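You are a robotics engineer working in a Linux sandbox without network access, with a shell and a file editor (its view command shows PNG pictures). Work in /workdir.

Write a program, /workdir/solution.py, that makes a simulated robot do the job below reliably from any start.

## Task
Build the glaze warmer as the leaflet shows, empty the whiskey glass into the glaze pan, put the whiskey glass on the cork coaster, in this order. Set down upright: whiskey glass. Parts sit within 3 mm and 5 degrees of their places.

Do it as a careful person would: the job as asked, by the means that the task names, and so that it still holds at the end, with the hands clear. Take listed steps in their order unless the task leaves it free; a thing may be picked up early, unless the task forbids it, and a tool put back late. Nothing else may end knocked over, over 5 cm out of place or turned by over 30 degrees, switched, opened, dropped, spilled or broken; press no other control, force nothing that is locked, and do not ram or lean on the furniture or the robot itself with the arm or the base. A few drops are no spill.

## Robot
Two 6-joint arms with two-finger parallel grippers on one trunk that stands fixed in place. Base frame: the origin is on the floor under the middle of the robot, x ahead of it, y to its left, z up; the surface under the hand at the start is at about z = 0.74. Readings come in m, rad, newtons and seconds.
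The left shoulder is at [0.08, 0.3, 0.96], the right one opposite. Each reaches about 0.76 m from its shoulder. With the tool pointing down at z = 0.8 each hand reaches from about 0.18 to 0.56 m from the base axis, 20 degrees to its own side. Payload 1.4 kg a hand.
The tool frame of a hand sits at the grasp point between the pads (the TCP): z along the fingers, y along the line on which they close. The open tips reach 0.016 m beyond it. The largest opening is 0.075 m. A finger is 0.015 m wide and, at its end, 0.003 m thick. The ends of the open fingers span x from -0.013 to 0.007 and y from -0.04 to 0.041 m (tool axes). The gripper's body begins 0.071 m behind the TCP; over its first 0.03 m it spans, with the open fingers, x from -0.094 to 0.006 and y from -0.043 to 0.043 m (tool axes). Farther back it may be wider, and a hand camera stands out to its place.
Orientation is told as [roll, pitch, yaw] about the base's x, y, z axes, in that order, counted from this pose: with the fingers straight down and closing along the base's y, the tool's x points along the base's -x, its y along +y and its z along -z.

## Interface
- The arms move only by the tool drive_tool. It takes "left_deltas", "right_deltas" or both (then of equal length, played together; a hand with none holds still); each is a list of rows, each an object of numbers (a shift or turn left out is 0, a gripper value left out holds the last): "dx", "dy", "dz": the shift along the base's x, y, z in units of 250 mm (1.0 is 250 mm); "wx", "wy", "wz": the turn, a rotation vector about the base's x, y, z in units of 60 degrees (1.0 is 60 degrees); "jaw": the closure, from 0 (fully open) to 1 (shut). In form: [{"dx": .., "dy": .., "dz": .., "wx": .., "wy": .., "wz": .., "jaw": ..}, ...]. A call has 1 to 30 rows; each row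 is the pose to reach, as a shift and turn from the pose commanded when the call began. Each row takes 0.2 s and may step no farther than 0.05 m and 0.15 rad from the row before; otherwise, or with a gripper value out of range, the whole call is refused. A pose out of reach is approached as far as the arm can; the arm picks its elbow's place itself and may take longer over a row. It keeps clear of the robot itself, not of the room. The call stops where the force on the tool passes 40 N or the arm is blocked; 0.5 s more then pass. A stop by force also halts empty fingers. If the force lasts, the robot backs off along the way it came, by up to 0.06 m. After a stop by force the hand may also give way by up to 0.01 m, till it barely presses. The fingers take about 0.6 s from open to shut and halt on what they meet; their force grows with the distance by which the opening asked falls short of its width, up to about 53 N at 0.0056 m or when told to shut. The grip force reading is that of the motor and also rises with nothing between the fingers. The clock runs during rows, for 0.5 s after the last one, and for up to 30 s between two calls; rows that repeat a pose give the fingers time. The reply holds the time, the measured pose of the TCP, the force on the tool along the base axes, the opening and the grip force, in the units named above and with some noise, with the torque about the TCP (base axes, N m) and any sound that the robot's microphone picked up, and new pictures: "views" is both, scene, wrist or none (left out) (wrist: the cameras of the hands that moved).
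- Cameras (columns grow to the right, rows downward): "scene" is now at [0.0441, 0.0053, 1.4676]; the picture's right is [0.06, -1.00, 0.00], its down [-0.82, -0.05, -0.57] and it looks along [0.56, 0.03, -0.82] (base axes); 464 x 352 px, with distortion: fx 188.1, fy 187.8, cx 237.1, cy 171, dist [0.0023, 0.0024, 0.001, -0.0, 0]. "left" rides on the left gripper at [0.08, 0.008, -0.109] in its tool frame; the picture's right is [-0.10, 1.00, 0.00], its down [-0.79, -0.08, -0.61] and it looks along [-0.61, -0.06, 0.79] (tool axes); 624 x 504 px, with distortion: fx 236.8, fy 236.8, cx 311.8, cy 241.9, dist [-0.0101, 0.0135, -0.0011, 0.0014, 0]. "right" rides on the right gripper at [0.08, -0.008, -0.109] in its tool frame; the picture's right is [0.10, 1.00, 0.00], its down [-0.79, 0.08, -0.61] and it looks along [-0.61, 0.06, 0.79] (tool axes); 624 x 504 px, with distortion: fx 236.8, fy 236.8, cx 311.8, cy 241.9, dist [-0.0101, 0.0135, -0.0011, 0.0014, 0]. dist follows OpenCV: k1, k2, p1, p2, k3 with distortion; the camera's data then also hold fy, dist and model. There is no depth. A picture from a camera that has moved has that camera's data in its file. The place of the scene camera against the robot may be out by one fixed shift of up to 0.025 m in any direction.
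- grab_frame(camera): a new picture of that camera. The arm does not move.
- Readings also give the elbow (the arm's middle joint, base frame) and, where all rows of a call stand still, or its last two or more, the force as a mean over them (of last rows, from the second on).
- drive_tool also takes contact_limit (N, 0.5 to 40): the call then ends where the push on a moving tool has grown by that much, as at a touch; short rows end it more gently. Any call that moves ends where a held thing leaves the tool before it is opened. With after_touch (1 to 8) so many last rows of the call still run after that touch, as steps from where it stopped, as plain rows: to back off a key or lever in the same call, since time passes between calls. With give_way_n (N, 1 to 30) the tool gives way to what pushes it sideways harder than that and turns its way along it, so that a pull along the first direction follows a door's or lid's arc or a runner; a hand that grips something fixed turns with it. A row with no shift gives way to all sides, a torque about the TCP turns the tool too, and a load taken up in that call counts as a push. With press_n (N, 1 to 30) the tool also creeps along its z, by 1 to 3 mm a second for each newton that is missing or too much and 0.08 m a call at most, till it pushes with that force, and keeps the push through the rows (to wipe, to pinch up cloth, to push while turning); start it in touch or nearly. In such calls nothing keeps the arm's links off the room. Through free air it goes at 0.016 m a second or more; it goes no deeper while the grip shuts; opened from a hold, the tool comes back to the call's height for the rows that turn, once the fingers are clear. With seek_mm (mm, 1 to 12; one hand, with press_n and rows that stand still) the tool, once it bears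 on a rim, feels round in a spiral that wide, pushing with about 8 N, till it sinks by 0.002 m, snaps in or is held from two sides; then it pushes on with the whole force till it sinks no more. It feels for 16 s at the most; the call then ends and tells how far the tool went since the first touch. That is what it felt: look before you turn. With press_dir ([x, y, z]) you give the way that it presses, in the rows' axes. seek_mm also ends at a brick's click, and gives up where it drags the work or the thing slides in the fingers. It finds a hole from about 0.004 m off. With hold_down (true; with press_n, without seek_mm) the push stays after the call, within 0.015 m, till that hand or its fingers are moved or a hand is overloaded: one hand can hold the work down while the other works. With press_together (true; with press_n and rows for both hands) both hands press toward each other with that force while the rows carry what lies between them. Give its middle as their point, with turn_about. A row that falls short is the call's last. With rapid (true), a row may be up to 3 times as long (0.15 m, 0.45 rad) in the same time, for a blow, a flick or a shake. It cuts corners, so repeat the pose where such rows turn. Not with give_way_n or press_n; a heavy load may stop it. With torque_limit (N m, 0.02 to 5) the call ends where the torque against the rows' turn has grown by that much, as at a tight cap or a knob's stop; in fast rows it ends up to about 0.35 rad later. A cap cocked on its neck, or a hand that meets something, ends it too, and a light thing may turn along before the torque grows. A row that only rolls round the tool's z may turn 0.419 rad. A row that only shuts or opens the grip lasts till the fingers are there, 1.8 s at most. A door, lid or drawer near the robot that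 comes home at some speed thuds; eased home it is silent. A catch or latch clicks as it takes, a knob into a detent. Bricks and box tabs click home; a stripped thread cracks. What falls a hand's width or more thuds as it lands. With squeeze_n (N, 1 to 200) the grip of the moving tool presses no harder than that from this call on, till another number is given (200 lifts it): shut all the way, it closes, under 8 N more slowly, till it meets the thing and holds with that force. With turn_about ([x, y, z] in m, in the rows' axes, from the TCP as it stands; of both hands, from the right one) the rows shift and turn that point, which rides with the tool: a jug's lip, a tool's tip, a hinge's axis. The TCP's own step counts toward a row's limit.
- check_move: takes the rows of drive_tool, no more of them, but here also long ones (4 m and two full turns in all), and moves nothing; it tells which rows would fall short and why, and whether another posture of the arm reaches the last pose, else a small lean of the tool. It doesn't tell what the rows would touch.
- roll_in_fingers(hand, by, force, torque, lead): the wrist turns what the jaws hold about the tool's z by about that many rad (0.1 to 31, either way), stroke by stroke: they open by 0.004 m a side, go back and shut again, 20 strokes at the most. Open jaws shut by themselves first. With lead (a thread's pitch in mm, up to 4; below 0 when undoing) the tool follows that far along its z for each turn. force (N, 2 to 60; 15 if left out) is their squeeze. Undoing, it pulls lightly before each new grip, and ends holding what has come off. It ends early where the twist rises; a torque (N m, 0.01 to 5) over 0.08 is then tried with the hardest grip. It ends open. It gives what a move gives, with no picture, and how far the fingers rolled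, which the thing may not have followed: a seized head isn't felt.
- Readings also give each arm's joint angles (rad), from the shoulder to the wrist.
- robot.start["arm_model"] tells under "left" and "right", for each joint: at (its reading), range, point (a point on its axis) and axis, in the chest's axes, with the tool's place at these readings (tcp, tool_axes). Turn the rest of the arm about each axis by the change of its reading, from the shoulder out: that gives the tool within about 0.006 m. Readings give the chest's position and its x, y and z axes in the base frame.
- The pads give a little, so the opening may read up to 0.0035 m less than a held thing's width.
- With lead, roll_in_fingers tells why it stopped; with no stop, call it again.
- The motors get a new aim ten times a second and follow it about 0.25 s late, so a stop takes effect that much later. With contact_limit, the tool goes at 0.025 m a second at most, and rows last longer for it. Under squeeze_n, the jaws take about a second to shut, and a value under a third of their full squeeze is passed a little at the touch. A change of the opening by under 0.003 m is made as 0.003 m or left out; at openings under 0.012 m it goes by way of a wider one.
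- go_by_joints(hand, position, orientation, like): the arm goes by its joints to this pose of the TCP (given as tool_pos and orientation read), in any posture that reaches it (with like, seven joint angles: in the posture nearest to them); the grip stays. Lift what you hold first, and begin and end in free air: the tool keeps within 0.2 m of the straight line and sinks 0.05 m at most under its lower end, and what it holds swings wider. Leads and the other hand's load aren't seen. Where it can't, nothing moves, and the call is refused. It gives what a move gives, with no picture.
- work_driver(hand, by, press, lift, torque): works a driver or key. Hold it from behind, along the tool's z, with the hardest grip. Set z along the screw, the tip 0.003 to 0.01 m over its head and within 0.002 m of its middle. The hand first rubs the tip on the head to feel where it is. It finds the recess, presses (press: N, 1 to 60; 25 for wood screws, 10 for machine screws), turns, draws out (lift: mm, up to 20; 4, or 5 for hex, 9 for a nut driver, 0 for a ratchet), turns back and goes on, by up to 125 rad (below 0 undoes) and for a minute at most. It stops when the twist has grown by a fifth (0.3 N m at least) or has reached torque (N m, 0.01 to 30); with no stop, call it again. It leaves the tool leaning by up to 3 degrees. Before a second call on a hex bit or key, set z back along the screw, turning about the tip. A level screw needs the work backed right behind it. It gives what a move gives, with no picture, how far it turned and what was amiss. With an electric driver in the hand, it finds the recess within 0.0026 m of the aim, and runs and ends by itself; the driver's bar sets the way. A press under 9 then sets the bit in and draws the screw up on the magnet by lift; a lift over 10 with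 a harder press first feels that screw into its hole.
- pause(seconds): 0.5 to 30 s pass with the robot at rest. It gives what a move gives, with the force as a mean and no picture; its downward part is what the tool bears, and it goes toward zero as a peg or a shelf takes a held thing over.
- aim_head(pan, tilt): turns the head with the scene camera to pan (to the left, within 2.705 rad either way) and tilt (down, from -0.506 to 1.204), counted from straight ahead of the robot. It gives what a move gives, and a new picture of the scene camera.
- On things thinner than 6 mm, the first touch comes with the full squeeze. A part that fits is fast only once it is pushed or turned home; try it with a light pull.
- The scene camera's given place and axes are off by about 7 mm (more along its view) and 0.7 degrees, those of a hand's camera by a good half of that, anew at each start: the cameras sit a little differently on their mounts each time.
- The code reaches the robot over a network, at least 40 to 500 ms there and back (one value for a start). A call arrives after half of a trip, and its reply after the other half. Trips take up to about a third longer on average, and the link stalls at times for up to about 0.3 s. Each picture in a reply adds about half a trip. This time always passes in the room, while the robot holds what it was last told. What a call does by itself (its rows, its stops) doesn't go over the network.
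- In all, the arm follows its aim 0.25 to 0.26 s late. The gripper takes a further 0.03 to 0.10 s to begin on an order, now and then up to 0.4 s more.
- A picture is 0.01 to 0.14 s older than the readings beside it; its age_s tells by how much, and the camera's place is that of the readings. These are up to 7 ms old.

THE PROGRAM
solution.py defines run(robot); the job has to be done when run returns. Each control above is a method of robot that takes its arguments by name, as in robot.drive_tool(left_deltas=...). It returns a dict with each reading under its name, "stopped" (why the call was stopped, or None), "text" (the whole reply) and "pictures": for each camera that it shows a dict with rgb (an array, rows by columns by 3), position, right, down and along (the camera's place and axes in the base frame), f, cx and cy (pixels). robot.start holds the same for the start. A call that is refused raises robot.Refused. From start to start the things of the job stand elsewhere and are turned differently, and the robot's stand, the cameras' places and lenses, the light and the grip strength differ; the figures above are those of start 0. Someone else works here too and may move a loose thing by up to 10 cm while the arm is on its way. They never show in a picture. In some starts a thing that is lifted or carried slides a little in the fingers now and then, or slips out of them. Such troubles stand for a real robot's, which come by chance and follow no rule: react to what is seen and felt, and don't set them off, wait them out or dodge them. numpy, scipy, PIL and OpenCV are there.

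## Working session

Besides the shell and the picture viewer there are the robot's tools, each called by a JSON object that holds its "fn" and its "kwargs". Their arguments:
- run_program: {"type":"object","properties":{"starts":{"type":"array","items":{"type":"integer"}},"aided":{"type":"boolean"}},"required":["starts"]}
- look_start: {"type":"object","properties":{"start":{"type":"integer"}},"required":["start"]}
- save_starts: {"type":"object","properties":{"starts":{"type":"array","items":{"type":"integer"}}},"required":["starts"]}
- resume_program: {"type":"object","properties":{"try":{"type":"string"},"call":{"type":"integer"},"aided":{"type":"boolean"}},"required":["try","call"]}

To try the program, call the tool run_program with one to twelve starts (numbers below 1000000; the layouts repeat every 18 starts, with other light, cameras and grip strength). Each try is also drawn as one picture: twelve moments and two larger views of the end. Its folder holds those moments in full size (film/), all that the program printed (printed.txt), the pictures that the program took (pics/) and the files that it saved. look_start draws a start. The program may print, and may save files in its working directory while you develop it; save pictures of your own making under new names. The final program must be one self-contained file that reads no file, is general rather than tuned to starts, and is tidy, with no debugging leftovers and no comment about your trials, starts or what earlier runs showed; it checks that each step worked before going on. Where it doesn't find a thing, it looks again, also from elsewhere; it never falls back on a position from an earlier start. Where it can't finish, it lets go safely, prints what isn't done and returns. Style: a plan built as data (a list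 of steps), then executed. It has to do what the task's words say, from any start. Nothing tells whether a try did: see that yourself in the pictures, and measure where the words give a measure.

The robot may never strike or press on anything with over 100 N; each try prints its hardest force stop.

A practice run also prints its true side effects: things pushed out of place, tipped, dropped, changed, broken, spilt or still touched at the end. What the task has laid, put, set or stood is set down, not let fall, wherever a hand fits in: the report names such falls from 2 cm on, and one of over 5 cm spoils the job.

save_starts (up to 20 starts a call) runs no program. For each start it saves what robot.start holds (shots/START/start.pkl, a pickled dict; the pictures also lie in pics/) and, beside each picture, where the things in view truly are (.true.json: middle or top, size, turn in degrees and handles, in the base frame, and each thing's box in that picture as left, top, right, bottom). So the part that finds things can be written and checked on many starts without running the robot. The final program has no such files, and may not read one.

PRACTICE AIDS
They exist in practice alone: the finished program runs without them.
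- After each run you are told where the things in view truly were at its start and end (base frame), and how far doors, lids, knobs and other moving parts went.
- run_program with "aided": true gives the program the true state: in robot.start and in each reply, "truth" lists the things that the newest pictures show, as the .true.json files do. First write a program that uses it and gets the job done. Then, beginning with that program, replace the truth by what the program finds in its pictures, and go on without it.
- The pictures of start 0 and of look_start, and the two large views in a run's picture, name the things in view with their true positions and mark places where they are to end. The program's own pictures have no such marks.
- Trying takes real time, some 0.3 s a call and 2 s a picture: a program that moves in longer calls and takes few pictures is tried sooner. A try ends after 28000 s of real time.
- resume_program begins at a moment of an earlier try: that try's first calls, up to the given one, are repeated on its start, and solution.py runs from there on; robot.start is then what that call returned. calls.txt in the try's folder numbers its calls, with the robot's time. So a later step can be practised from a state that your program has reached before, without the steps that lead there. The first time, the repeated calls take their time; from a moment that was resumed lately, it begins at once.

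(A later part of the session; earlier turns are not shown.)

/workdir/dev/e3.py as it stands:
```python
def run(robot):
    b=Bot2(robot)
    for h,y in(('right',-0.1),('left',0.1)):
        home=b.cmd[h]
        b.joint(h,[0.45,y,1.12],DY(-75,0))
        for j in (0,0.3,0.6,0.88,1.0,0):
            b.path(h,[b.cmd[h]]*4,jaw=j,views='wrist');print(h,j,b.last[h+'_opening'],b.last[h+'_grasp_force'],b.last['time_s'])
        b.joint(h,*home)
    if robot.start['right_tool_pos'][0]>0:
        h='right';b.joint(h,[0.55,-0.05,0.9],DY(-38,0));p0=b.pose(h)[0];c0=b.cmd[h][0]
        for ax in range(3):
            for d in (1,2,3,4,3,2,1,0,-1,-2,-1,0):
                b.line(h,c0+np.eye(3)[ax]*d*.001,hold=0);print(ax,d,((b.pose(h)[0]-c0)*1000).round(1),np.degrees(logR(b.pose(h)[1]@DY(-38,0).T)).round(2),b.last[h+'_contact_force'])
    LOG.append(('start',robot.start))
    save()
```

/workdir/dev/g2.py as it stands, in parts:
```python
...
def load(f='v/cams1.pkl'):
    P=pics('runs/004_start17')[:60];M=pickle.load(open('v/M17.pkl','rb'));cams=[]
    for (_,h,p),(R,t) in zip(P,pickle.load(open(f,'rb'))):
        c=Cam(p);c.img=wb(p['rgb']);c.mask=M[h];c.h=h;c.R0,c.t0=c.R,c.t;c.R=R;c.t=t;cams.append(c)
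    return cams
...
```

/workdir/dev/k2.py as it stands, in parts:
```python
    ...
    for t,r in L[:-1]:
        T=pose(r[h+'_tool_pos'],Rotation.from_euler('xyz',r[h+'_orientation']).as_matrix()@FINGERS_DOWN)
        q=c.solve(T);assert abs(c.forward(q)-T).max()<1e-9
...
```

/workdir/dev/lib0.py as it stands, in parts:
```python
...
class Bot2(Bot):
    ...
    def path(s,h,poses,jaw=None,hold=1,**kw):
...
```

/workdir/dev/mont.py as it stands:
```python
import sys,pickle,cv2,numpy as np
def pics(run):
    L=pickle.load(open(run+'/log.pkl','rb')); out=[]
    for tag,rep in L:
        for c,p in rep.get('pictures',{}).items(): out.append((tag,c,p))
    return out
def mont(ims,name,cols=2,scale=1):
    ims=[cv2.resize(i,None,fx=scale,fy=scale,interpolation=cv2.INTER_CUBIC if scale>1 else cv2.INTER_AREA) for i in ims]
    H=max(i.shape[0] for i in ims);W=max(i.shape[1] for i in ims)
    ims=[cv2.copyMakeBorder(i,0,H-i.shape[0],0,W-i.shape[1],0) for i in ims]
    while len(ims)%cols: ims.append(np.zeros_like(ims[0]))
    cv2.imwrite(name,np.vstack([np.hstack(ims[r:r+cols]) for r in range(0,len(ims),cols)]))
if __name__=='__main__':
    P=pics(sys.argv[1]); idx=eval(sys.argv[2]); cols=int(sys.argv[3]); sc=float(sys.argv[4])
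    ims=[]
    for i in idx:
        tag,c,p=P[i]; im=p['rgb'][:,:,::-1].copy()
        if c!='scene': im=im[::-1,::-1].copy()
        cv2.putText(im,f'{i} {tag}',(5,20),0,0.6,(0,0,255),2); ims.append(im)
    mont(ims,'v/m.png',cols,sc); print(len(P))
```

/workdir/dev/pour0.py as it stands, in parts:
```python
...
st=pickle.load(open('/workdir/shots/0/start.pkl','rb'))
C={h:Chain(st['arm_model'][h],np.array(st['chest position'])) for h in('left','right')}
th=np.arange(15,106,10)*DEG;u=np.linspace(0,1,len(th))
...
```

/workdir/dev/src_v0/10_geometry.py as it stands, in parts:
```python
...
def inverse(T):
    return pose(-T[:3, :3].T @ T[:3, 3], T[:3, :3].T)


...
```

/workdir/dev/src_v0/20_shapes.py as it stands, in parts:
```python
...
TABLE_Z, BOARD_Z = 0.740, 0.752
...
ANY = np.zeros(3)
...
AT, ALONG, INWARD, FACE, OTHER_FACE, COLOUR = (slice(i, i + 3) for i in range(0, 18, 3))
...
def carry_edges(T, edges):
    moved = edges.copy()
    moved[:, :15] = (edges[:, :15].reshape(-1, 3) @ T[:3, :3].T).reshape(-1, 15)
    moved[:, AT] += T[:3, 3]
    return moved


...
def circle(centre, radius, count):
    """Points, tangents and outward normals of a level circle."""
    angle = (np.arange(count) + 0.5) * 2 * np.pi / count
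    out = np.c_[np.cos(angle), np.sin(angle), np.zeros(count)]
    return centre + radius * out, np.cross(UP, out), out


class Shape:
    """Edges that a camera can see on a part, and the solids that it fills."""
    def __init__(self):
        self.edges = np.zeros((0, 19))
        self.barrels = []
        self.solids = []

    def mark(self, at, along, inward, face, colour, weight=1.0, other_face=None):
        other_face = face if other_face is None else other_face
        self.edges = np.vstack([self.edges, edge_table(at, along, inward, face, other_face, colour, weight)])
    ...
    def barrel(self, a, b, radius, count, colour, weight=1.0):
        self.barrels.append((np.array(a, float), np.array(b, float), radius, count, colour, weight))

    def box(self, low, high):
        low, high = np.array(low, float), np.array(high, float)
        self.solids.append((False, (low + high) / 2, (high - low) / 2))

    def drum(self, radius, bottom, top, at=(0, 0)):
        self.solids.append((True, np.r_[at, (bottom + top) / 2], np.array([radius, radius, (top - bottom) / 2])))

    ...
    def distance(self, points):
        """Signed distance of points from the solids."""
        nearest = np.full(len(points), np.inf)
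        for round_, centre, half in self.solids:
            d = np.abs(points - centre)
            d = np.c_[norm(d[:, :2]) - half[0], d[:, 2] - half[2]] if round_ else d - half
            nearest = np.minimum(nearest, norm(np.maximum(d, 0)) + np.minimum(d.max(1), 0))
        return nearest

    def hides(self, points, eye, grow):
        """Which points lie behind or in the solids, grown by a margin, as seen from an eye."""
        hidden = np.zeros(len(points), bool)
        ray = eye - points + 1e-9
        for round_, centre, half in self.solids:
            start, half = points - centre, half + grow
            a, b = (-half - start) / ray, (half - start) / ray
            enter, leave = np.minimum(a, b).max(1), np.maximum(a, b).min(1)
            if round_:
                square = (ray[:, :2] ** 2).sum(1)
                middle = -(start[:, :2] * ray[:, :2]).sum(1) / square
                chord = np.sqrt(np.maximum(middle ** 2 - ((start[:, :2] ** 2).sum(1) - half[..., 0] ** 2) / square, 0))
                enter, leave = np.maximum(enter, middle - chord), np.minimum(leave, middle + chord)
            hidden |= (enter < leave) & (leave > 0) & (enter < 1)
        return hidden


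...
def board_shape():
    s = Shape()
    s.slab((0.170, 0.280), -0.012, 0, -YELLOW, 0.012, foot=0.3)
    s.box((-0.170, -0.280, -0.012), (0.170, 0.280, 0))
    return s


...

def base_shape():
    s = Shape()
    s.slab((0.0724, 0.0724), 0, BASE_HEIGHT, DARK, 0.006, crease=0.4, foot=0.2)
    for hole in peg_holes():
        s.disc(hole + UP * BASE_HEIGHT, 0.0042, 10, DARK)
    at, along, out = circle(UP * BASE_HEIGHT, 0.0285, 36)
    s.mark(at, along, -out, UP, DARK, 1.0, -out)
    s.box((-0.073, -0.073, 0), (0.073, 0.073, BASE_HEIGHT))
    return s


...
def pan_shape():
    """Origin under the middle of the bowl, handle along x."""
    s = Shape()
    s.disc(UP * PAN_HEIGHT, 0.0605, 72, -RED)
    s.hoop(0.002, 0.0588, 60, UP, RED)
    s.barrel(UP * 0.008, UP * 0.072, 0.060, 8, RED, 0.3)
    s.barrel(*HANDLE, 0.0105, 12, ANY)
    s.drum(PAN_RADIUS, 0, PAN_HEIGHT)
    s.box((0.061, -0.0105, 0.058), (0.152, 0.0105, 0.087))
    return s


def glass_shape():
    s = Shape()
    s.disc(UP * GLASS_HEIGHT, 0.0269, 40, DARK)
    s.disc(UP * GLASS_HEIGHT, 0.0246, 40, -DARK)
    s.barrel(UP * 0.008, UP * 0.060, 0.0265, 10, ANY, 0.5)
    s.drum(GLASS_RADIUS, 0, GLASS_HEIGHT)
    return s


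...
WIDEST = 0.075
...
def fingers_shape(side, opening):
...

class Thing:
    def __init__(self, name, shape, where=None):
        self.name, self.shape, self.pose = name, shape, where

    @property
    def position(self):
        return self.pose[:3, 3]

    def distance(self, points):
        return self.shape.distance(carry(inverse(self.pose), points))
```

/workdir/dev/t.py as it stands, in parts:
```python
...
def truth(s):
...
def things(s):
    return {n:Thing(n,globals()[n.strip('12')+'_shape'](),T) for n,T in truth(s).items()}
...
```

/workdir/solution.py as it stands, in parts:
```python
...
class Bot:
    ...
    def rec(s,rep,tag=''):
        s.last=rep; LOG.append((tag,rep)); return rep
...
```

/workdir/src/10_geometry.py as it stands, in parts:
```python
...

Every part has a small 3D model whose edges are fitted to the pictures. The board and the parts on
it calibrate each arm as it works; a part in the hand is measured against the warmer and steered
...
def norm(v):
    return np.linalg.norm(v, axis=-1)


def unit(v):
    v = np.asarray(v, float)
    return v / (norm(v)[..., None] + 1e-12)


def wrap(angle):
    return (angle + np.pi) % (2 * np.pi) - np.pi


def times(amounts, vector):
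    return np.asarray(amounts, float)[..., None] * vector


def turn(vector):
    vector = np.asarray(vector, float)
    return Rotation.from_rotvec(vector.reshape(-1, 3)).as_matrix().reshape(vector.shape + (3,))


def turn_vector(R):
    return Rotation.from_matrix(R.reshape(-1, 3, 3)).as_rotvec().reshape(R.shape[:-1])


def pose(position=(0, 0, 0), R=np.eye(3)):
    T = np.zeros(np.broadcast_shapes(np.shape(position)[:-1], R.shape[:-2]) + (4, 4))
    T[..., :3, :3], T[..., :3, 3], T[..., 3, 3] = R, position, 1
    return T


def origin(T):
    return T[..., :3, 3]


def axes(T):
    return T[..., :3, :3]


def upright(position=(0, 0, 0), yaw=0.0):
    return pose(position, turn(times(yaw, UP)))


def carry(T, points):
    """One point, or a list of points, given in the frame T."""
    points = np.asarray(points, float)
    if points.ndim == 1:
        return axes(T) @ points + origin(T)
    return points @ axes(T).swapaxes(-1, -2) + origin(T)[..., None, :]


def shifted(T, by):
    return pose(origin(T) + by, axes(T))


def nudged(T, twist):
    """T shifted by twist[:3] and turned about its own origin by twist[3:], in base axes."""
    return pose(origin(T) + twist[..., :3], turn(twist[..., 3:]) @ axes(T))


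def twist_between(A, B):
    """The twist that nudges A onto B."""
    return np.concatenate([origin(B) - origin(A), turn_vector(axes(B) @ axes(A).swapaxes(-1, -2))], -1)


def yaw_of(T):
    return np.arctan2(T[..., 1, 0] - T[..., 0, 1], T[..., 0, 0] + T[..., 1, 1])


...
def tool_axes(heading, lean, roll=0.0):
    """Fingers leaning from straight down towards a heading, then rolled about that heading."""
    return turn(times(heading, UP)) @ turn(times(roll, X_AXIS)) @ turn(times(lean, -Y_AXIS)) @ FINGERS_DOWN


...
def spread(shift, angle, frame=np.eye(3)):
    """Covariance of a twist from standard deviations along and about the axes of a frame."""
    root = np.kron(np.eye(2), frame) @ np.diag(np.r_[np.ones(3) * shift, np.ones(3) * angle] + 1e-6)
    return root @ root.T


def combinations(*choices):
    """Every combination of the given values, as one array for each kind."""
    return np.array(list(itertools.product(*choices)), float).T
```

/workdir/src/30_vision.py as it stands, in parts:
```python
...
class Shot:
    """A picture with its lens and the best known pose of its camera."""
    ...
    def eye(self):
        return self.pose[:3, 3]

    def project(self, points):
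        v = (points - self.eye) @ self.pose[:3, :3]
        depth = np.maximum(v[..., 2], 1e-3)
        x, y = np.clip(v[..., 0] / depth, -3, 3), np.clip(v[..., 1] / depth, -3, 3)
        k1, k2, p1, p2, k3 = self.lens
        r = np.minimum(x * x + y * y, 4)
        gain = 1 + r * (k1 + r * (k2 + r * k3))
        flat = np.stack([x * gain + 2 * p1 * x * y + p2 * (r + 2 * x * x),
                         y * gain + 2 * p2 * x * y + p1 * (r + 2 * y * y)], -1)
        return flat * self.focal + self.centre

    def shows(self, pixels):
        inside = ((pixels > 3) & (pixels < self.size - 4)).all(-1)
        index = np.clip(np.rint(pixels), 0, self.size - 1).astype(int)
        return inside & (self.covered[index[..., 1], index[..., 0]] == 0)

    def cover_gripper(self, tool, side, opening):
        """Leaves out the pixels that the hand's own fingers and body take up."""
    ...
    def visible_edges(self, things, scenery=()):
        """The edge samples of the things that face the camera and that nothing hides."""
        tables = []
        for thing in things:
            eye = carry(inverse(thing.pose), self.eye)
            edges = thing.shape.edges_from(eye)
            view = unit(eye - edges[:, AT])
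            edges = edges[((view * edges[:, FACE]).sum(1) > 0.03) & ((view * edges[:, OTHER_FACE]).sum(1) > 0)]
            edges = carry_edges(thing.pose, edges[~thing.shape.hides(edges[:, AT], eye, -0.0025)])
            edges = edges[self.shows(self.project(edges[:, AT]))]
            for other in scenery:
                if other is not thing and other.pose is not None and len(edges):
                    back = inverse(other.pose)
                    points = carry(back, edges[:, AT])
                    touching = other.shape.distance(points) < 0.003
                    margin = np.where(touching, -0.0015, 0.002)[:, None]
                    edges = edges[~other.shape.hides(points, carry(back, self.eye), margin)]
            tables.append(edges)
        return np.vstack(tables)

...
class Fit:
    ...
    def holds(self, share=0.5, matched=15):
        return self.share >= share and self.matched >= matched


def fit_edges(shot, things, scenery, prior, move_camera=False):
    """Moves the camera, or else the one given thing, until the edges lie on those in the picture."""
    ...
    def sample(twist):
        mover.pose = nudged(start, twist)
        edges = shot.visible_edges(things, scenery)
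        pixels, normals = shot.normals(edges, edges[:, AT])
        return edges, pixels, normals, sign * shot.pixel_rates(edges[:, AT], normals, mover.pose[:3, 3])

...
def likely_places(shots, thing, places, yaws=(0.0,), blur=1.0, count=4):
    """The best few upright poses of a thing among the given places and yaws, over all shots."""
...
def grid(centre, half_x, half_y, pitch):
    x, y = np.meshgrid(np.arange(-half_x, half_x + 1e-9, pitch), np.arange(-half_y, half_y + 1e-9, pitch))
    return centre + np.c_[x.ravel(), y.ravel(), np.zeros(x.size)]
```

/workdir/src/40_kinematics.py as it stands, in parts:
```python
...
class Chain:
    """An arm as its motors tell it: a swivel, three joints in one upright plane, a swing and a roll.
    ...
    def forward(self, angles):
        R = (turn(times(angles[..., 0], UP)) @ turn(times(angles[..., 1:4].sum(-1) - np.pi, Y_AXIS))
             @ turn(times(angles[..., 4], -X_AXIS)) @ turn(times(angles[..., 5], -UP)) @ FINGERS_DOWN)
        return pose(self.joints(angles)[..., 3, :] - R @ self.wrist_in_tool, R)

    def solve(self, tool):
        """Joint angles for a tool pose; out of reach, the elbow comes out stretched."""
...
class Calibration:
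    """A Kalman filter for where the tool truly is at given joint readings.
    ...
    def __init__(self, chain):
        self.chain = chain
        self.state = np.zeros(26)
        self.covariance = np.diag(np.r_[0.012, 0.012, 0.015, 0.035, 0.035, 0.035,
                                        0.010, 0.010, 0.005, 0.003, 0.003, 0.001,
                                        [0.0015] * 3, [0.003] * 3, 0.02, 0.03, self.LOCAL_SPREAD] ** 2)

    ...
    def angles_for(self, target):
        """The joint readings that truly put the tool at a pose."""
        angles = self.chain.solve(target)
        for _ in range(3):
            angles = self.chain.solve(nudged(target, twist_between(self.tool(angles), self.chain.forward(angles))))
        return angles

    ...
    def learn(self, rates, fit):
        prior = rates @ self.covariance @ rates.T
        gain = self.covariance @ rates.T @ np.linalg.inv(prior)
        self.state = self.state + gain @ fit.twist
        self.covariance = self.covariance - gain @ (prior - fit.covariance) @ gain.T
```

```bash
cd /workdir; export OMP_NUM_THREADS=1 OPENBLAS_NUM_THREADS=1; python3 - <<'E'
p='/workdir/src/20_shapes.py';s=open(p).read()
s=s.replace('''        nearest = np.full(len(points), np.inf)
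        for round_, centre, half in self.solids:
            d = np.abs(points - centre)
            d = np.c_[norm(d[:, :2]) - half[0], d[:, 2] - half[2]] if round_ else d - half
            nearest = np.minimum(nearest, norm(np.maximum(d, 0)) + np.minimum(d.max(1), 0))
        return nearest
''','''        nearest = np.full(points.shape[:-1], np.inf)
        for round_, centre, half in self.solids:
            x, y, z = (np.abs(points[..., i] - centre[i]) for i in range(3))
            sides = [np.hypot(x, y) - half[0]] if round_ else [x - half[0], y - half[1]]
            d = np.array(sides + [z - half[2]])
            nearest = np.minimum(nearest, np.sqrt((np.maximum(d, 0) ** 2).sum(0)) + np.minimum(d.max(0), 0))
        return nearest

    def skin(self):
        """Points that cover the solids."""
        points = []
        for round_, centre, half in self.solids:
            x, y, z = (np.linspace(-h, h, 2 + int(h / 0.012)) for h in half)
            if round_:
                points += [circle(centre + UP * level, half[0], 4 + int(half[0] / 0.004))[0] for level in z]
            else:
                points.append(centre + combinations(x, y, z).T)
        return np.vstack(points)
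''')
s=s.replace('''    def hides(self, points, eye, grow):
        """Which points lie behind or in the solids, grown by a margin, as seen from an eye."""
        hidden = np.zeros(len(points), bool)
        ray = eye - points + 1e-9
        for round_, centre, half in self.solids:
''','''    def hides(self, points, eye, grow, first=None):
        """Which points lie behind or in the (first so many) solids, grown by a margin, seen from an eye."""
        hidden = np.zeros(len(points), bool)
        ray = eye - points + 1e-9
        for round_, centre, half in self.solids[:first]:
''')
s=s.replace('''        self.solids = []

''','''        self.solids = []
        self.shading = None

''',1)
s=s.replace('''    s.box((0.061, -0.0105, 0.058), (0.152, 0.0105, 0.087))
''','''    s.box((0.061, -0.0105, 0.058), (0.152, 0.0105, 0.087))
    s.shading = 1
''')
s=s.replace("s.barrel(UP * 0.008, UP * 0.060, 0.0265, 10, ANY, 0.5)","s.barrel(UP * 0.008, UP * 0.060, 0.0256, 10, ANY, 0.5)")
s=s.replace('''def base_shape():''','''def block_shape(low, high):
    s = Shape()
    s.box(low, high)
    return s


def base_shape():''')
s=s.replace('''class Thing:
''','''def hand_balls(opening):
    """Balls (centre in tool axes, radius) that fill the fingers, and others for the body and camera."""
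    finger = 1e-3 * np.array([[-7, 13, 2], [3, 15, 2], [-14, 3, 3], [3, 3, 3], [-24, -10, 4], [-10, -10, 4],
                              [2, -10, 4], [-34, -28, 8], [-18, -28, 8], [-2, -28, 8], [-42, -46, 12],
                              [-24, -46, 12], [-6, -46, 12], [-58, -62, 12], [-32, -62, 12], [-6, -62, 12]])
    x, z, radius = finger.T
    fingers = np.vstack([np.c_[x, sign * (opening / 2 + radius), z, radius] for sign in (1, -1)])
    palm = combinations((-79, -56, -33, -9), (-47, -16, 16, 47), [-86], [15]).T
    rest = [[-44, 0, -115, 34], [-44, 0, -145, 34], [-44, 0, -166, 40],
            [86, 0, -117, 26], [55, 0, -130, 14], [25, 0, -135, 14]]
    return fingers, 1e-3 * np.vstack([palm, rest])


class Thing:
''')
s=s.replace("return self.pose[:3, 3]","return origin(self.pose)")
open(p,'w').write(s)
p='/workdir/src/30_vision.py';s=open(p).read()
s=s.replace("edges[~thing.shape.hides(edges[:, AT], eye, -0.0025)]","edges[~thing.shape.hides(edges[:, AT], eye, -0.0025, thing.shape.shading)]")
s=s.replace("return self.pose[:3, 3]","return origin(self.pose)").replace("@ self.pose[:3, :3]","@ axes(self.pose)").replace("mover.pose[:3, 3]","origin(mover.pose)")
open(p,'w').write(s)
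E
cat > src/50_arm.py <<'E'
# ------------------------------------------------------------------------------------------- arms

ROW_KEYS = ("dx", "dy", "dz", "wx", "wy", "wz")
ROW_UNITS = np.repeat([0.25, np.pi / 3], 3)
BRISK, STEADY, GENTLE = 0.04, 0.022, 0.008


class Trouble(Exception):
    """A step did not work out."""


def effort(twists):
    return np.maximum(norm(twists[..., :3]), 0.33 * norm(twists[..., 3:]))


def paced(path, pace):
    """Poses along a path, at most a pace apart and closer at its ends."""
    steps = twist_between(path[:-1], path[1:])
    covered = np.r_[0, np.cumsum(effort(steps) + 1e-9)]
    count = int(covered[-1] / pace) + (3 if covered[-1] > pace else 1)
    speed = np.minimum(1, (1 + np.minimum(np.arange(count), np.arange(count)[::-1])) / 3)
    index = np.interp(np.cumsum(speed) / speed.sum() * covered[-1], covered, np.arange(len(path)))
    whole = np.minimum(index.astype(int), len(steps) - 1)
    return nudged(path[whole], steps[whole] * (index - whole)[:, None])


class Arm:
    """One arm with its camera. All poses given to it are true ones, not readings."""

    def __init__(self, robot, name):
        self.robot, self.name, self.side = robot, name, 1 if name == "left" else -1
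        self.chain = Chain(robot.start["arm_model"][name], np.array(robot.start["chest position"]))
        self.calibration = Calibration(self.chain)
        self.load, self.load_in_tool = None, None
        self.read(robot.start)
        self.lens = Shot(robot.start["pictures"][name])
        self.lens.pose = inverse(self.reading) @ self.lens.pose
        fingers = Thing("fingers", fingers_shape(self.side, self.opening), pose())
        fit_edges(self.lens, [fingers], (), spread(0.0035, 0.0035), move_camera=True)
        self.lens.cover_gripper(pose(), self.side, self.opening)

    def read(self, reply):
        R = Rotation.from_euler("xyz", reply[self.name + "_orientation"]).as_matrix() @ FINGERS_DOWN
        self.reading = pose(reply[self.name + "_tool_pos"], R)
        self.angles = self.chain.solve(self.reading)
        self.opening = reply[self.name + "_opening"]
        self.force = np.array(reply[self.name + "_contact_force"])

    @property
    def tool(self):
        return self.calibration.tool(self.angles)

    def send(self, twists, opening=None, **options):
        rows = [dict(zip(ROW_KEYS, map(float, twist / ROW_UNITS))) for twist in twists]
        if opening is not None:
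            rows = [dict(row, jaw=float(np.clip(1 - opening / WIDEST, 0, 1))) for row in rows]
        before = self.reading
        reply = self.robot.drive_tool(**{self.name + "_deltas": rows}, **options)
        self.read(reply)
        self.calibration.age(effort(twist_between(before, self.reading)))
        if self.load:
            self.load.pose = self.tool @ self.load_in_tool
        return reply

    def follow(self, path, pace, **options):
        """Takes the tool along a path from where it is; tells why it was stopped, if it was."""
        aims = self.chain.forward(self.calibration.angles_for(np.array(path)))
        aims, start = paced(np.array([self.reading, *aims]), pace), self.reading
        for first in range(0, len(aims), 24):
            part = aims[first:first + 24]
            stopped = self.send(twist_between(start, part), **options)["stopped"]
            if stopped:
                return stopped
            start = part[-1]
        return None

    def settle(self, target, tolerance=0.001, tries=4):
        """Makes up for friction until the readings agree with the target."""
        for _ in range(tries):
            error = twist_between(self.tool, target)
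            if norm(error[:3]) + 0.05 * norm(error[3:]) < tolerance or self.follow([target], GENTLE):
                break

    def set_fingers(self, opening, **options):
        self.send(np.zeros((2, 6)), opening, **options)

    def shoot(self):
        shot = Shot(self.send(np.zeros((1, 6)), views="wrist")["pictures"][self.name])
        shot.pose = self.tool @ self.lens.pose
        shot.cover_gripper(self.tool, self.side, self.opening)
        return shot

    def calibrate(self, shot, landmarks, scenery):
        """Corrects the shot's pose, and the arm's calibration with it, from things at known places."""
        rates = self.calibration.rates(self.angles, self.lens.pose)
        fit = fit_edges(shot, landmarks, scenery, rates @ self.calibration.covariance @ rates.T, move_camera=True)
        if fit.holds():
            self.calibration.learn(rates, fit)
        shot.pose = self.tool @ self.lens.pose
        return fit.holds()

    def slack(self, tools):
        return self.chain.slack(self.calibration.angles_for(tools))

    def clearance(self, tools, opening, obstacles, gripped=None, load_in_tool=None):
        """For each tool pose, the least gap between the obstacles and the arm with its load."""
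        fingers, body = hand_balls(opening)
        if load_in_tool is not None:
            skin = carry(load_in_tool, gripped.shape.skin())
            fingers = np.vstack([fingers, np.c_[skin, np.zeros(len(skin))]])
        joints = self.chain.joints(self.chain.solve(tools))
        links = np.einsum("lj,...jk->...lk", [[0, 0, 1, 0], [0, 0.25, 0.75, 0], [0, 0.5, 0.5, 0]], joints)
        points = np.concatenate([links, carry(tools, np.vstack([body, fingers])[:, :3])], -2)
        radii = np.r_[[0.045] * 3, body[:, 3], fingers[:, 3]]
        gaps = [(thing.distance(points) - radii).min(-1) for thing in obstacles if thing is not gripped]
        if gripped and load_in_tool is None:
            gaps.append((gripped.distance(points) - radii)[..., :-len(fingers)].min(-1))
        return np.min(gaps, axis=0)

    def swing(self, a, b):
        """Poses from a to b that swing about the shoulder and keep an upright load upright."""
        ends = np.array([a, b])
        out = origin(ends) - self.chain.shoulder
        bearing = np.arctan2(out[:, 1], out[:, 0])
        heading = bearing + wrap(np.arctan2(-ends[:, 0, 1], ends[:, 1, 1]) - bearing)
        rest = turn(times(heading, -UP)) @ axes(ends)
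        share = np.linspace(0, 1, 2 + int(effort(twist_between(a, b)) / 0.012))
        bearing, heading, radius, z = (np.interp(share, [0, 1], v)
                                       for v in (bearing, heading, norm(out[:, :2]), out[:, 2]))
        R = turn(times(heading, UP)) @ turn(times(share, turn_vector(rest[1] @ rest[0].T))) @ rest[0]
        return pose(self.chain.shoulder + np.c_[radius * np.cos(bearing), radius * np.sin(bearing), z], R)

    def route(self, start, end, obstacles, opening):
        """The shortest path that keeps well clear of the obstacles, or None."""
        def moved(T, z, pull):
            inward = unit((self.chain.shoulder - origin(T)) * [1, 1, 0])
            return shifted(T, UP * (z - T[2, 3]) + pull * inward)

        def cost(path):
            gap = self.clearance(path, opening, obstacles, self.load, self.load_in_tool)
            slack = self.slack(path)
            if gap.min() < min(0.004, gap[0] - 0.001, gap[-1] - 0.001) or slack.min() < min(0.04, slack[0] - 0.02):
                return np.inf
            crowding = 1 + 60 * np.clip(1 - gap / 0.035, 0, 1) ** 2 + 20 * np.clip(1 - slack / 0.15, 0, 1) ** 2
            return effort(twist_between(path[:-1], path[1:])) @ crowding[1:]

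        top = max(start[2, 3], end[2, 3])
        plain = [[]] + [[moved(start, top + rise, pull), moved(end, top + rise, pull)]
                        for rise in (0, 0.03, 0.06, 0.10) for pull in (0, 0.06)]
        rng = np.random.default_rng(0)
        roundabout = [[moved(T, top + rng.uniform(-0.03, 0.16), rng.uniform(-0.1, 0.15)) for T in (start, end)]
                      for _ in range(60)]
        for choices in (plain, roundabout):
            paths = [np.concatenate([self.swing(a, b) for a, b in zip([start, *via], [*via, end])]) for via in choices]
            costs = [cost(path) for path in paths]
            if min(costs) < np.inf:
                return paths[np.argmin(costs)]
        return None


E
cat > src/60_bench.py <<'E'
# ------------------------------------------------------------------------------------------ bench

BOARD_HALF = np.array([0.170, 0.280])
SHAPES = {"board": board_shape, "rack": rack_shape, "base": base_shape, "plate": plate_shape,
          "near frame": frame_shape, "far frame": frame_shape, "can": can_shape, "pan": pan_shape,
          "glass": glass_shape, "coaster": coaster_shape}

# Where the board holds the kit, from the middle of its top.
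KIT = {"board": pose(), "base": pose((0.060, 0, 0)), "plate": pose((0.070, -0.185, 0.016)),
       "rack": upright((-0.110, -0.180, 0), np.pi / 2),
       "near frame": upright((-0.134, -0.180, 0.014), np.pi / 2),
       "far frame": upright((-0.086, -0.180, 0.014), np.pi / 2)}


class Bench:
    """The things in front of the robot, as far as they have been found."""

    def __init__(self):
        self.things = {name: Thing(name, shape()) for name, shape in SHAPES.items()}
        self.table = Thing("table", block_shape((0.15, -1, 0.7), (1.2, 1, TABLE_Z)), pose())
        self.trunk = Thing("trunk", block_shape((-0.3, -0.47, 0.7), (0.17, 0.47, 0.87)), pose())
        self.leaflet = Thing("leaflet", block_shape((0.185, -0.26, -0.012), (0.42, 0.26, 0.26)))
        self.unseen = Thing("unseen", block_shape((-0.26, -0.38, 0), (0.2, 0.46, 0.12)))

    def __getitem__(self, name):
        return self.things[name]

    @property
    def scenery(self):
        return [thing for thing in self.things.values() if thing.pose is not None]

    @property
    def obstacles(self):
        lost = len(self.scenery) < len(self.things)
        return self.scenery + [self.table, self.trunk, self.leaflet] + [self.unseen] * lost

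    def lay_kit(self, board):
        self.leaflet.pose = self.unseen.pose = board
        for name, place in KIT.items():
            self[name].pose = board @ place

    def find_kit(self, shot):
        """Looks for the board and its base in a picture of the scene camera."""
        kit = Thing("kit", board_shape())
        kit.shape.edges = np.vstack([kit.shape.edges, carry_edges(KIT["base"], self["base"].shape.edges)])
        places = grid(np.array([0.45, 0, BOARD_Z]), 0.2, 0.3, 0.006)
        stated, found = shot.pose, []
        for board in likely_places([shot], kit, places, np.array([-6, -3, 0, 3, 6]) * DEG, count=3):
            kit.pose, shot.pose = board, stated
            fit = fit_edges(shot, [kit], (), spread(0.015, 0.8 * DEG), move_camera=True)
            seen = stated @ inverse(shot.pose) @ board
            found.append((fit, upright(np.r_[origin(seen)[:2], BOARD_Z], yaw_of(seen))))
        fit, board = max(found, key=lambda f: f[0].matched)
        self.lay_kit(board)
        return fit.holds(0.35, 60)


E
cat > dev/rec.py <<'E'

# ---------------- dev only
import pickle, time, traceback
np.set_printoptions(precision=4, suppress=True, linewidth=170)
LOG = []
class Rec:
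    def __init__(s, robot):
        s._r = robot; s.start = robot.start; s.Refused = robot.Refused; s.n = 0; s.last = robot.start
        LOG.append(('start', {}, robot.start))
    def __getattr__(s, name):
        f = getattr(s._r, name)
        def call(**kw):
            rep = f(**kw); s.n += 1
            if 'time_s' in rep: s.last = rep
            LOG.append((name, kw, rep))
            if rep.get('stopped'): print('   [%d] STOPPED %s' % (s.n, rep['stopped']))
            if 'out of reach' in rep.get('text', ''): print('   [%d] OUT OF REACH' % s.n)
            return rep
        return call
def dev_run(robot, body):
    global R_
    R_ = Rec(robot); t = time.process_time()
    try: body(R_)
    except Exception: print(traceback.format_exc())
    print('calls', R_.n, 'sim time', R_.last['time_s'], 'cpu', round(time.process_time() - t, 1))
    pickle.dump((LOG, NOTES), open('log.pkl', 'wb'))
NOTES = []
E
cat > dev/b1.py <<'E'
exec(open('/workdir/dev/t.py').read())
for s in range(0,58,2):
    st=pickle.load(open(f'/workdir/shots/{s}/start.pkl','rb'));b=Bench();t=time.time()
    ok=b.find_kit(Shot(st['pictures']['scene']))
    print(s,ok,(b['board'].position-truth(s)['board'][:3,3])*1000,round(yaw_of(b['board'].pose)/DEG,1),round(time.time()-t,1))
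E
python3 dev/b1.py
```

```text
0 True [-2.0328  7.0563  0.    ] -0.9 1.0
2 True [11.3574  0.6213  0.    ] -0.8 1.0
4 True [4.1912 1.2446 0.    ] 0.3 0.8
6 True [7.3789 7.902  0.    ] 0.0 0.8
8 True [ 5.9569 -8.4889  0.    ] -0.5 0.7
10 True [ 1.0969 -5.9625  0.    ] -0.3 0.8
12 True [-7.9861  5.7979  0.    ] 0.3 1.0
14 True [0.1355 7.9917 0.    ] -0.4 0.8
16 True [-11.7373  -9.2446   0.    ] 1.3 1.0
18 True [-4.185  12.0958  0.    ] 0.0 0.7
20 True [ 7.3386 -5.5237  0.    ] -0.1 0.9
22 True [-3.7731 -0.8838  0.    ] 0.1 1.0
24 True [ 9.2292 14.2917  0.    ] 0.5 0.8
26 True [-5.8795  0.5303  0.    ] -0.1 0.7
28 True [ 4.5044 -2.34    0.    ] 0.3 0.7
30 True [ 9.647  -7.5308  0.    ] -0.0 0.7
32 True [ 3.2169 -3.6497  0.    ] -0.3 0.7
34 True [ 1.7215 10.2939  0.    ] 0.7 1.1
36 True [-0.5654 11.7637  0.    ] 0.3 1.0
38 True [ 8.0754 18.3215  0.    ] 0.4 1.1
40 True [-2.1468  1.5931  0.    ] -0.1 0.9
42 True [-7.9126 -6.0324  0.    ] -0.0 0.7
44 True [ 5.3282 -4.6572  0.    ] 0.8 0.7
46 True [ 2.5193 -5.0741  0.    ] -0.2 0.7
48 True [-6.8376  4.7384  0.    ] 0.0 0.8
50 True [ 5.6199 21.4589  0.    ] 0.6 1.0
52 True [ 3.2701 -5.9419  0.    ] 0.4 1.0
54 True [10.521   4.0066  0.    ] -0.4 1.0
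56 True [-4.8138 -1.7312  0.    ] 0.3 1.0
```

```bash
cd /workdir; export OMP_NUM_THREADS=1 OPENBLAS_NUM_THREADS=1; sed -i 's/0.010, 0.010, 0.005, 0.003, 0.003, 0.001,/0.014, 0.014, 0.005, 0.003, 0.003, 0.008,/' src/40_kinematics.py
cat > src/70_looking.py <<'E'
# ---------------------------------------------------------------------------------------- looking

class Lookout:
    """Moves the arms through free air and finds things with their cameras."""

    def __init__(self, robot):
        self.robot = robot
        self.bench = Bench()
        self.arms = [Arm(robot, "right"), Arm(robot, "left")]

    def travel(self, arm, target, pace=BRISK):
        path = arm.route(arm.tool, target, self.bench.obstacles, arm.opening)
        if path is None:
            raise Trouble(f"the {arm.name} hand has no clear way")
        stopped = arm.follow(path[1:], pace)
        if stopped:
            raise Trouble(f"the {arm.name} hand was stopped on its way: {stopped}")

    def park(self, arm):
        aside = pose((0.27, arm.side * 0.54, 0.97), tool_axes(arm.side * 40 * DEG, 20 * DEG))
        if norm(origin(aside) - origin(arm.tool)) > 0.05:
            self.travel(arm, aside)

    def call_up(self, arm):
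        """Gets the other arm out of this one's way."""
        self.park(self.arms[arm is self.arms[0]])

    def look(self, arm, landmarks=("board", "rack", "base")):
        shot = arm.shoot()
        shot.sure = arm.calibrate(shot, [self.bench[name] for name in landmarks], self.bench.scenery)
        return shot

    def sight(self, arm, tools, points, subject=None):
        """How well the camera would see each point from each tool pose (0 to 1)."""
        pixels = arm.lens.project(carry(inverse(tools), points))
        eyes = np.repeat(origin(tools @ arm.lens.pose), len(points), axis=0)
        points, seen = np.tile(points, (len(tools), 1)), arm.lens.shows(pixels).ravel()
        for thing in self.bench.scenery:
            if thing is not subject and thing.name not in ("board", "base", "rack"):
                back = inverse(thing.pose)
                seen &= ~thing.shape.hides(carry(back, points), carry(back, eyes), 0)
        steepness = np.clip(unit(eyes - points)[:, 2] / 0.6, 0, 1)
        return (seen * steepness * np.clip(0.28 / norm(eyes - points), 0, 1)).reshape(len(tools), -1)

    def view(self, arm, points, worth=1.0, earlier=(), subject=None):
        """Goes where the points and the base show best, away from earlier shots, and looks."""
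        heading, lean, slant, distance, x, y = combinations(
            np.arange(-90, 91, 22.5) * DEG, np.array([0, 15, 30]) * DEG, [18 * DEG], (0.22, 0.28, 0.34),
            (-0.06, 0, 0.06), (-0.06, 0, 0.06))
        middle = np.average(points, 0, np.ones(len(points)) * worth + 1e-6) + np.c_[x, y, 0 * x]
        R = tool_axes(heading, lean)
        line_of_sight = np.einsum("nij,nj->ni", R, np.c_[-np.sin(slant), 0 * slant, np.cos(slant)])
        tools = pose(middle - times(distance, line_of_sight) - R @ origin(arm.lens.pose), R)
        tools = tools[arm.slack(tools) > 0.12]
        tools = tools[arm.clearance(tools, arm.opening, self.bench.obstacles) > 0.02]
        if not len(tools):
            raise Trouble(f"the {arm.name} hand has no place to look from")
        sight = self.sight(arm, tools, points, subject)
        base = self.bench["base"]
        merit = np.average(sight, 1, np.ones(len(points)) * worth + 1e-6)
        merit += 0.4 * self.sight(arm, tools, carry(base.pose, base.shape.edges[::12, AT])).mean(1)
        merit -= 0.1 * effort(twist_between(arm.tool, tools))
        for shot in earlier:
            merit -= 0.3 * np.exp(-(norm(origin(tools @ arm.lens.pose) - shot.eye) / 0.1) ** 2)
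        best = merit.argmax()
        self.call_up(arm)
        self.travel(arm, tools[best])
        return self.look(arm), sight[best]

    def find_kit(self):
        found = self.bench.find_kit(Shot(self.robot.start["pictures"]["scene"]))
        for pan, tilt in ((0, 0.95), (0.3, 0.9), (-0.3, 0.9)):
            if not found:
                found = self.bench.find_kit(Shot(self.robot.aim_head(pan=pan, tilt=tilt)["pictures"]["scene"]))
        if not found:
            raise Trouble("the board with the kit is not in sight")

    def sweep(self, arms):
        """Pictures that between them cover the board and the table round it."""
        points = carry(self.bench["board"].pose, grid(np.array([-0.03, 0.03, 0.03]), 0.2, 0.32, 0.04))
        worth, shots = np.ones(len(points)), []
        for arm in arms:
            own_side = np.exp(arm.side * (points[:, 1] - points[:, 1].mean()) / 0.3)
            shot, sight = self.view(arm, points, worth * own_side, shots)
            shots.append(shot)
            worth *= 1 - 0.8 * sight * shot.sure
        return shots


E
cat > dev/x1.py <<'E'
def body(robot):
    j = Lookout(robot); j.find_kit()
    for a in j.arms:
        print(a.name, origin(a.lens.pose)); a.follow([shifted(a.tool, UP * 0.04)], BRISK)
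    r, l = j.arms
    shots = j.sweep([l, l, l, r, r, r])
    print([s.sure for s in shots])
    for a in j.arms: print(a.calibration.state)
    robot.grab_frame(camera='scene')
    NOTES.append(([(s.pose, s.covered) for s in shots], j.bench['board'].pose, [(a.tool, a.opening) for a in j.arms]))
def run(robot): dev_run(robot, body)
E
cat > build.sh <<'E'
#!/bin/bash
cd /workdir; if [ -n "$1" ]; then cat src/*.py dev/rec.py "$@" > solution.py; else cat src/*.py > solution.py; fi; python3 -m py_compile solution.py
E
./build.sh dev/x1.py
cat > dev/fake.py <<'E'
# kinematic stand-in robot for dry runs (no pictures)
class Fake:
    class Refused(Exception): pass
    def __init__(s,n):
        s.start=pickle.load(open(f'/workdir/shots/{n}/start.pkl','rb'));s.state=dict(s.start);s.rows=0
    def drive_tool(s,**kw):
        h='left' if 'left_deltas' in kw else 'right';rows=kw[h+'_deltas'];assert len(rows)<=30
        T=pose(s.state[h+'_tool_pos'],Rotation.from_euler('xyz',s.state[h+'_orientation']).as_matrix()@FINGERS_DOWN)
        P=nudged(T,np.array([[r[k] for k in ROW_KEYS] for r in rows])*ROW_UNITS);Q=np.array([T,*P]);d=twist_between(Q[:-1],Q[1:])
        assert norm(d[:,:3]).max()<.05 and norm(d[:,3:]).max()<.15,d
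        s.rows+=len(rows);s.state=dict(s.state);s.state[h+'_tool_pos']=origin(P[-1]);s.state[h+'_orientation']=Rotation.from_matrix(axes(P[-1])@FINGERS_DOWN).as_euler('xyz')
        if 'jaw' in rows[-1]: s.state[h+'_opening']=WIDEST*(1-rows[-1]['jaw'])
        return s.state
E
cat > dev/b2.py <<'E'
exec(open('/workdir/dev/t.py').read());exec(open('/workdir/dev/fake.py').read())
Arm.calibrate=lambda *a:True
for s in (0,1,12):
    t=time.time();j=Lookout(Fake(s));j.find_kit();r,l=j.arms
    for a in j.arms:a.follow([shifted(a.tool, UP * 0.04)], BRISK)
    for sh in j.sweep([l,l,l,r,r,r]): print(sh.eye,axes(sh.pose)[:,2])
    print(time.time()-t,j.robot.rows)
E
python3 dev/b2.py
```

```text
[0.2902 0.1095 1.0483] [ 0.4715  0.3878 -0.792 ]
[ 0.3113 -0.0334  1.0168] [ 0.6018  0.5181 -0.6078]
[0.1643 0.0506 1.0671] [ 0.7919 -0.0592 -0.6078]
[ 0.3587 -0.3532  1.0168] [ 0.2452  0.757  -0.6057]
[ 0.3996 -0.2213  1.0483] [ 0.1749  0.5871 -0.7904]
[ 0.2308 -0.21    1.0671] [ 0.5162  0.6055 -0.6057]
2.0520007610321045 94
[0.3181 0.0066 1.0168] [ 0.7532  0.2515 -0.6078]
[0.3998 0.1493 1.0671] [ 0.5206 -0.5996 -0.6078]
[ 0.2296 -0.1044  1.0095] [ 0.8736  0.3014 -0.3821]
[ 0.4583 -0.5301  1.0168] [ 0.2461  0.756  -0.6066]
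[ 0.4177 -0.208   1.0483] [ 0.4741 -0.3866 -0.7911]
[ 0.4469 -0.122   1.0168] [ 0.6042 -0.5167 -0.6066]
1.5654349327087402 119
[ 0.2923 -0.0424  1.0483] [ 0.4748  0.3884 -0.7897]
[ 0.1004 -0.0294  1.0671] [ 0.794  -0.0611 -0.6048]
[0.2053 0.1333 1.0168] [ 0.5183 -0.6046 -0.6048]
[ 0.3026 -0.1904  1.0483] [ 0.4739 -0.3883 -0.7904]
[ 0.3121 -0.4295  1.0168] [ 0.2477  0.7562 -0.6056]
[ 0.2414 -0.549   1.0095] [ 0.2973  0.876  -0.3797]
2.082406759262085 104
```

```bash
cd /workdir; python3 - <<'E'
p='/workdir/src/60_bench.py';s=open(p).read()
s=s.replace('Thing("trunk", block_shape((-0.3, -0.47, 0.7), (0.17, 0.47, 0.87)), pose())','Thing("trunk", trunk_shape(), pose())')
open(p,'w').write(s)
p='/workdir/src/20_shapes.py';s=open(p).read()
s=s.replace('''def base_shape():''','''def trunk_shape():
    """The robot's own deck with the mast of its head and both shoulders."""
    s = block_shape((-0.3, -0.47, 0.7), (0.17, 0.47, 0.87))
    s.drum(0.05, 0.87, 1.5, (-0.035, 0))
    for side in (1, -1):
        s.drum(0.06, 0.87, 1.02, (0.06, side * 0.3))
    return s


def base_shape():''')
open(p,'w').write(s)
E
./build.sh dev/x1.py
```

```text
(no output)
```

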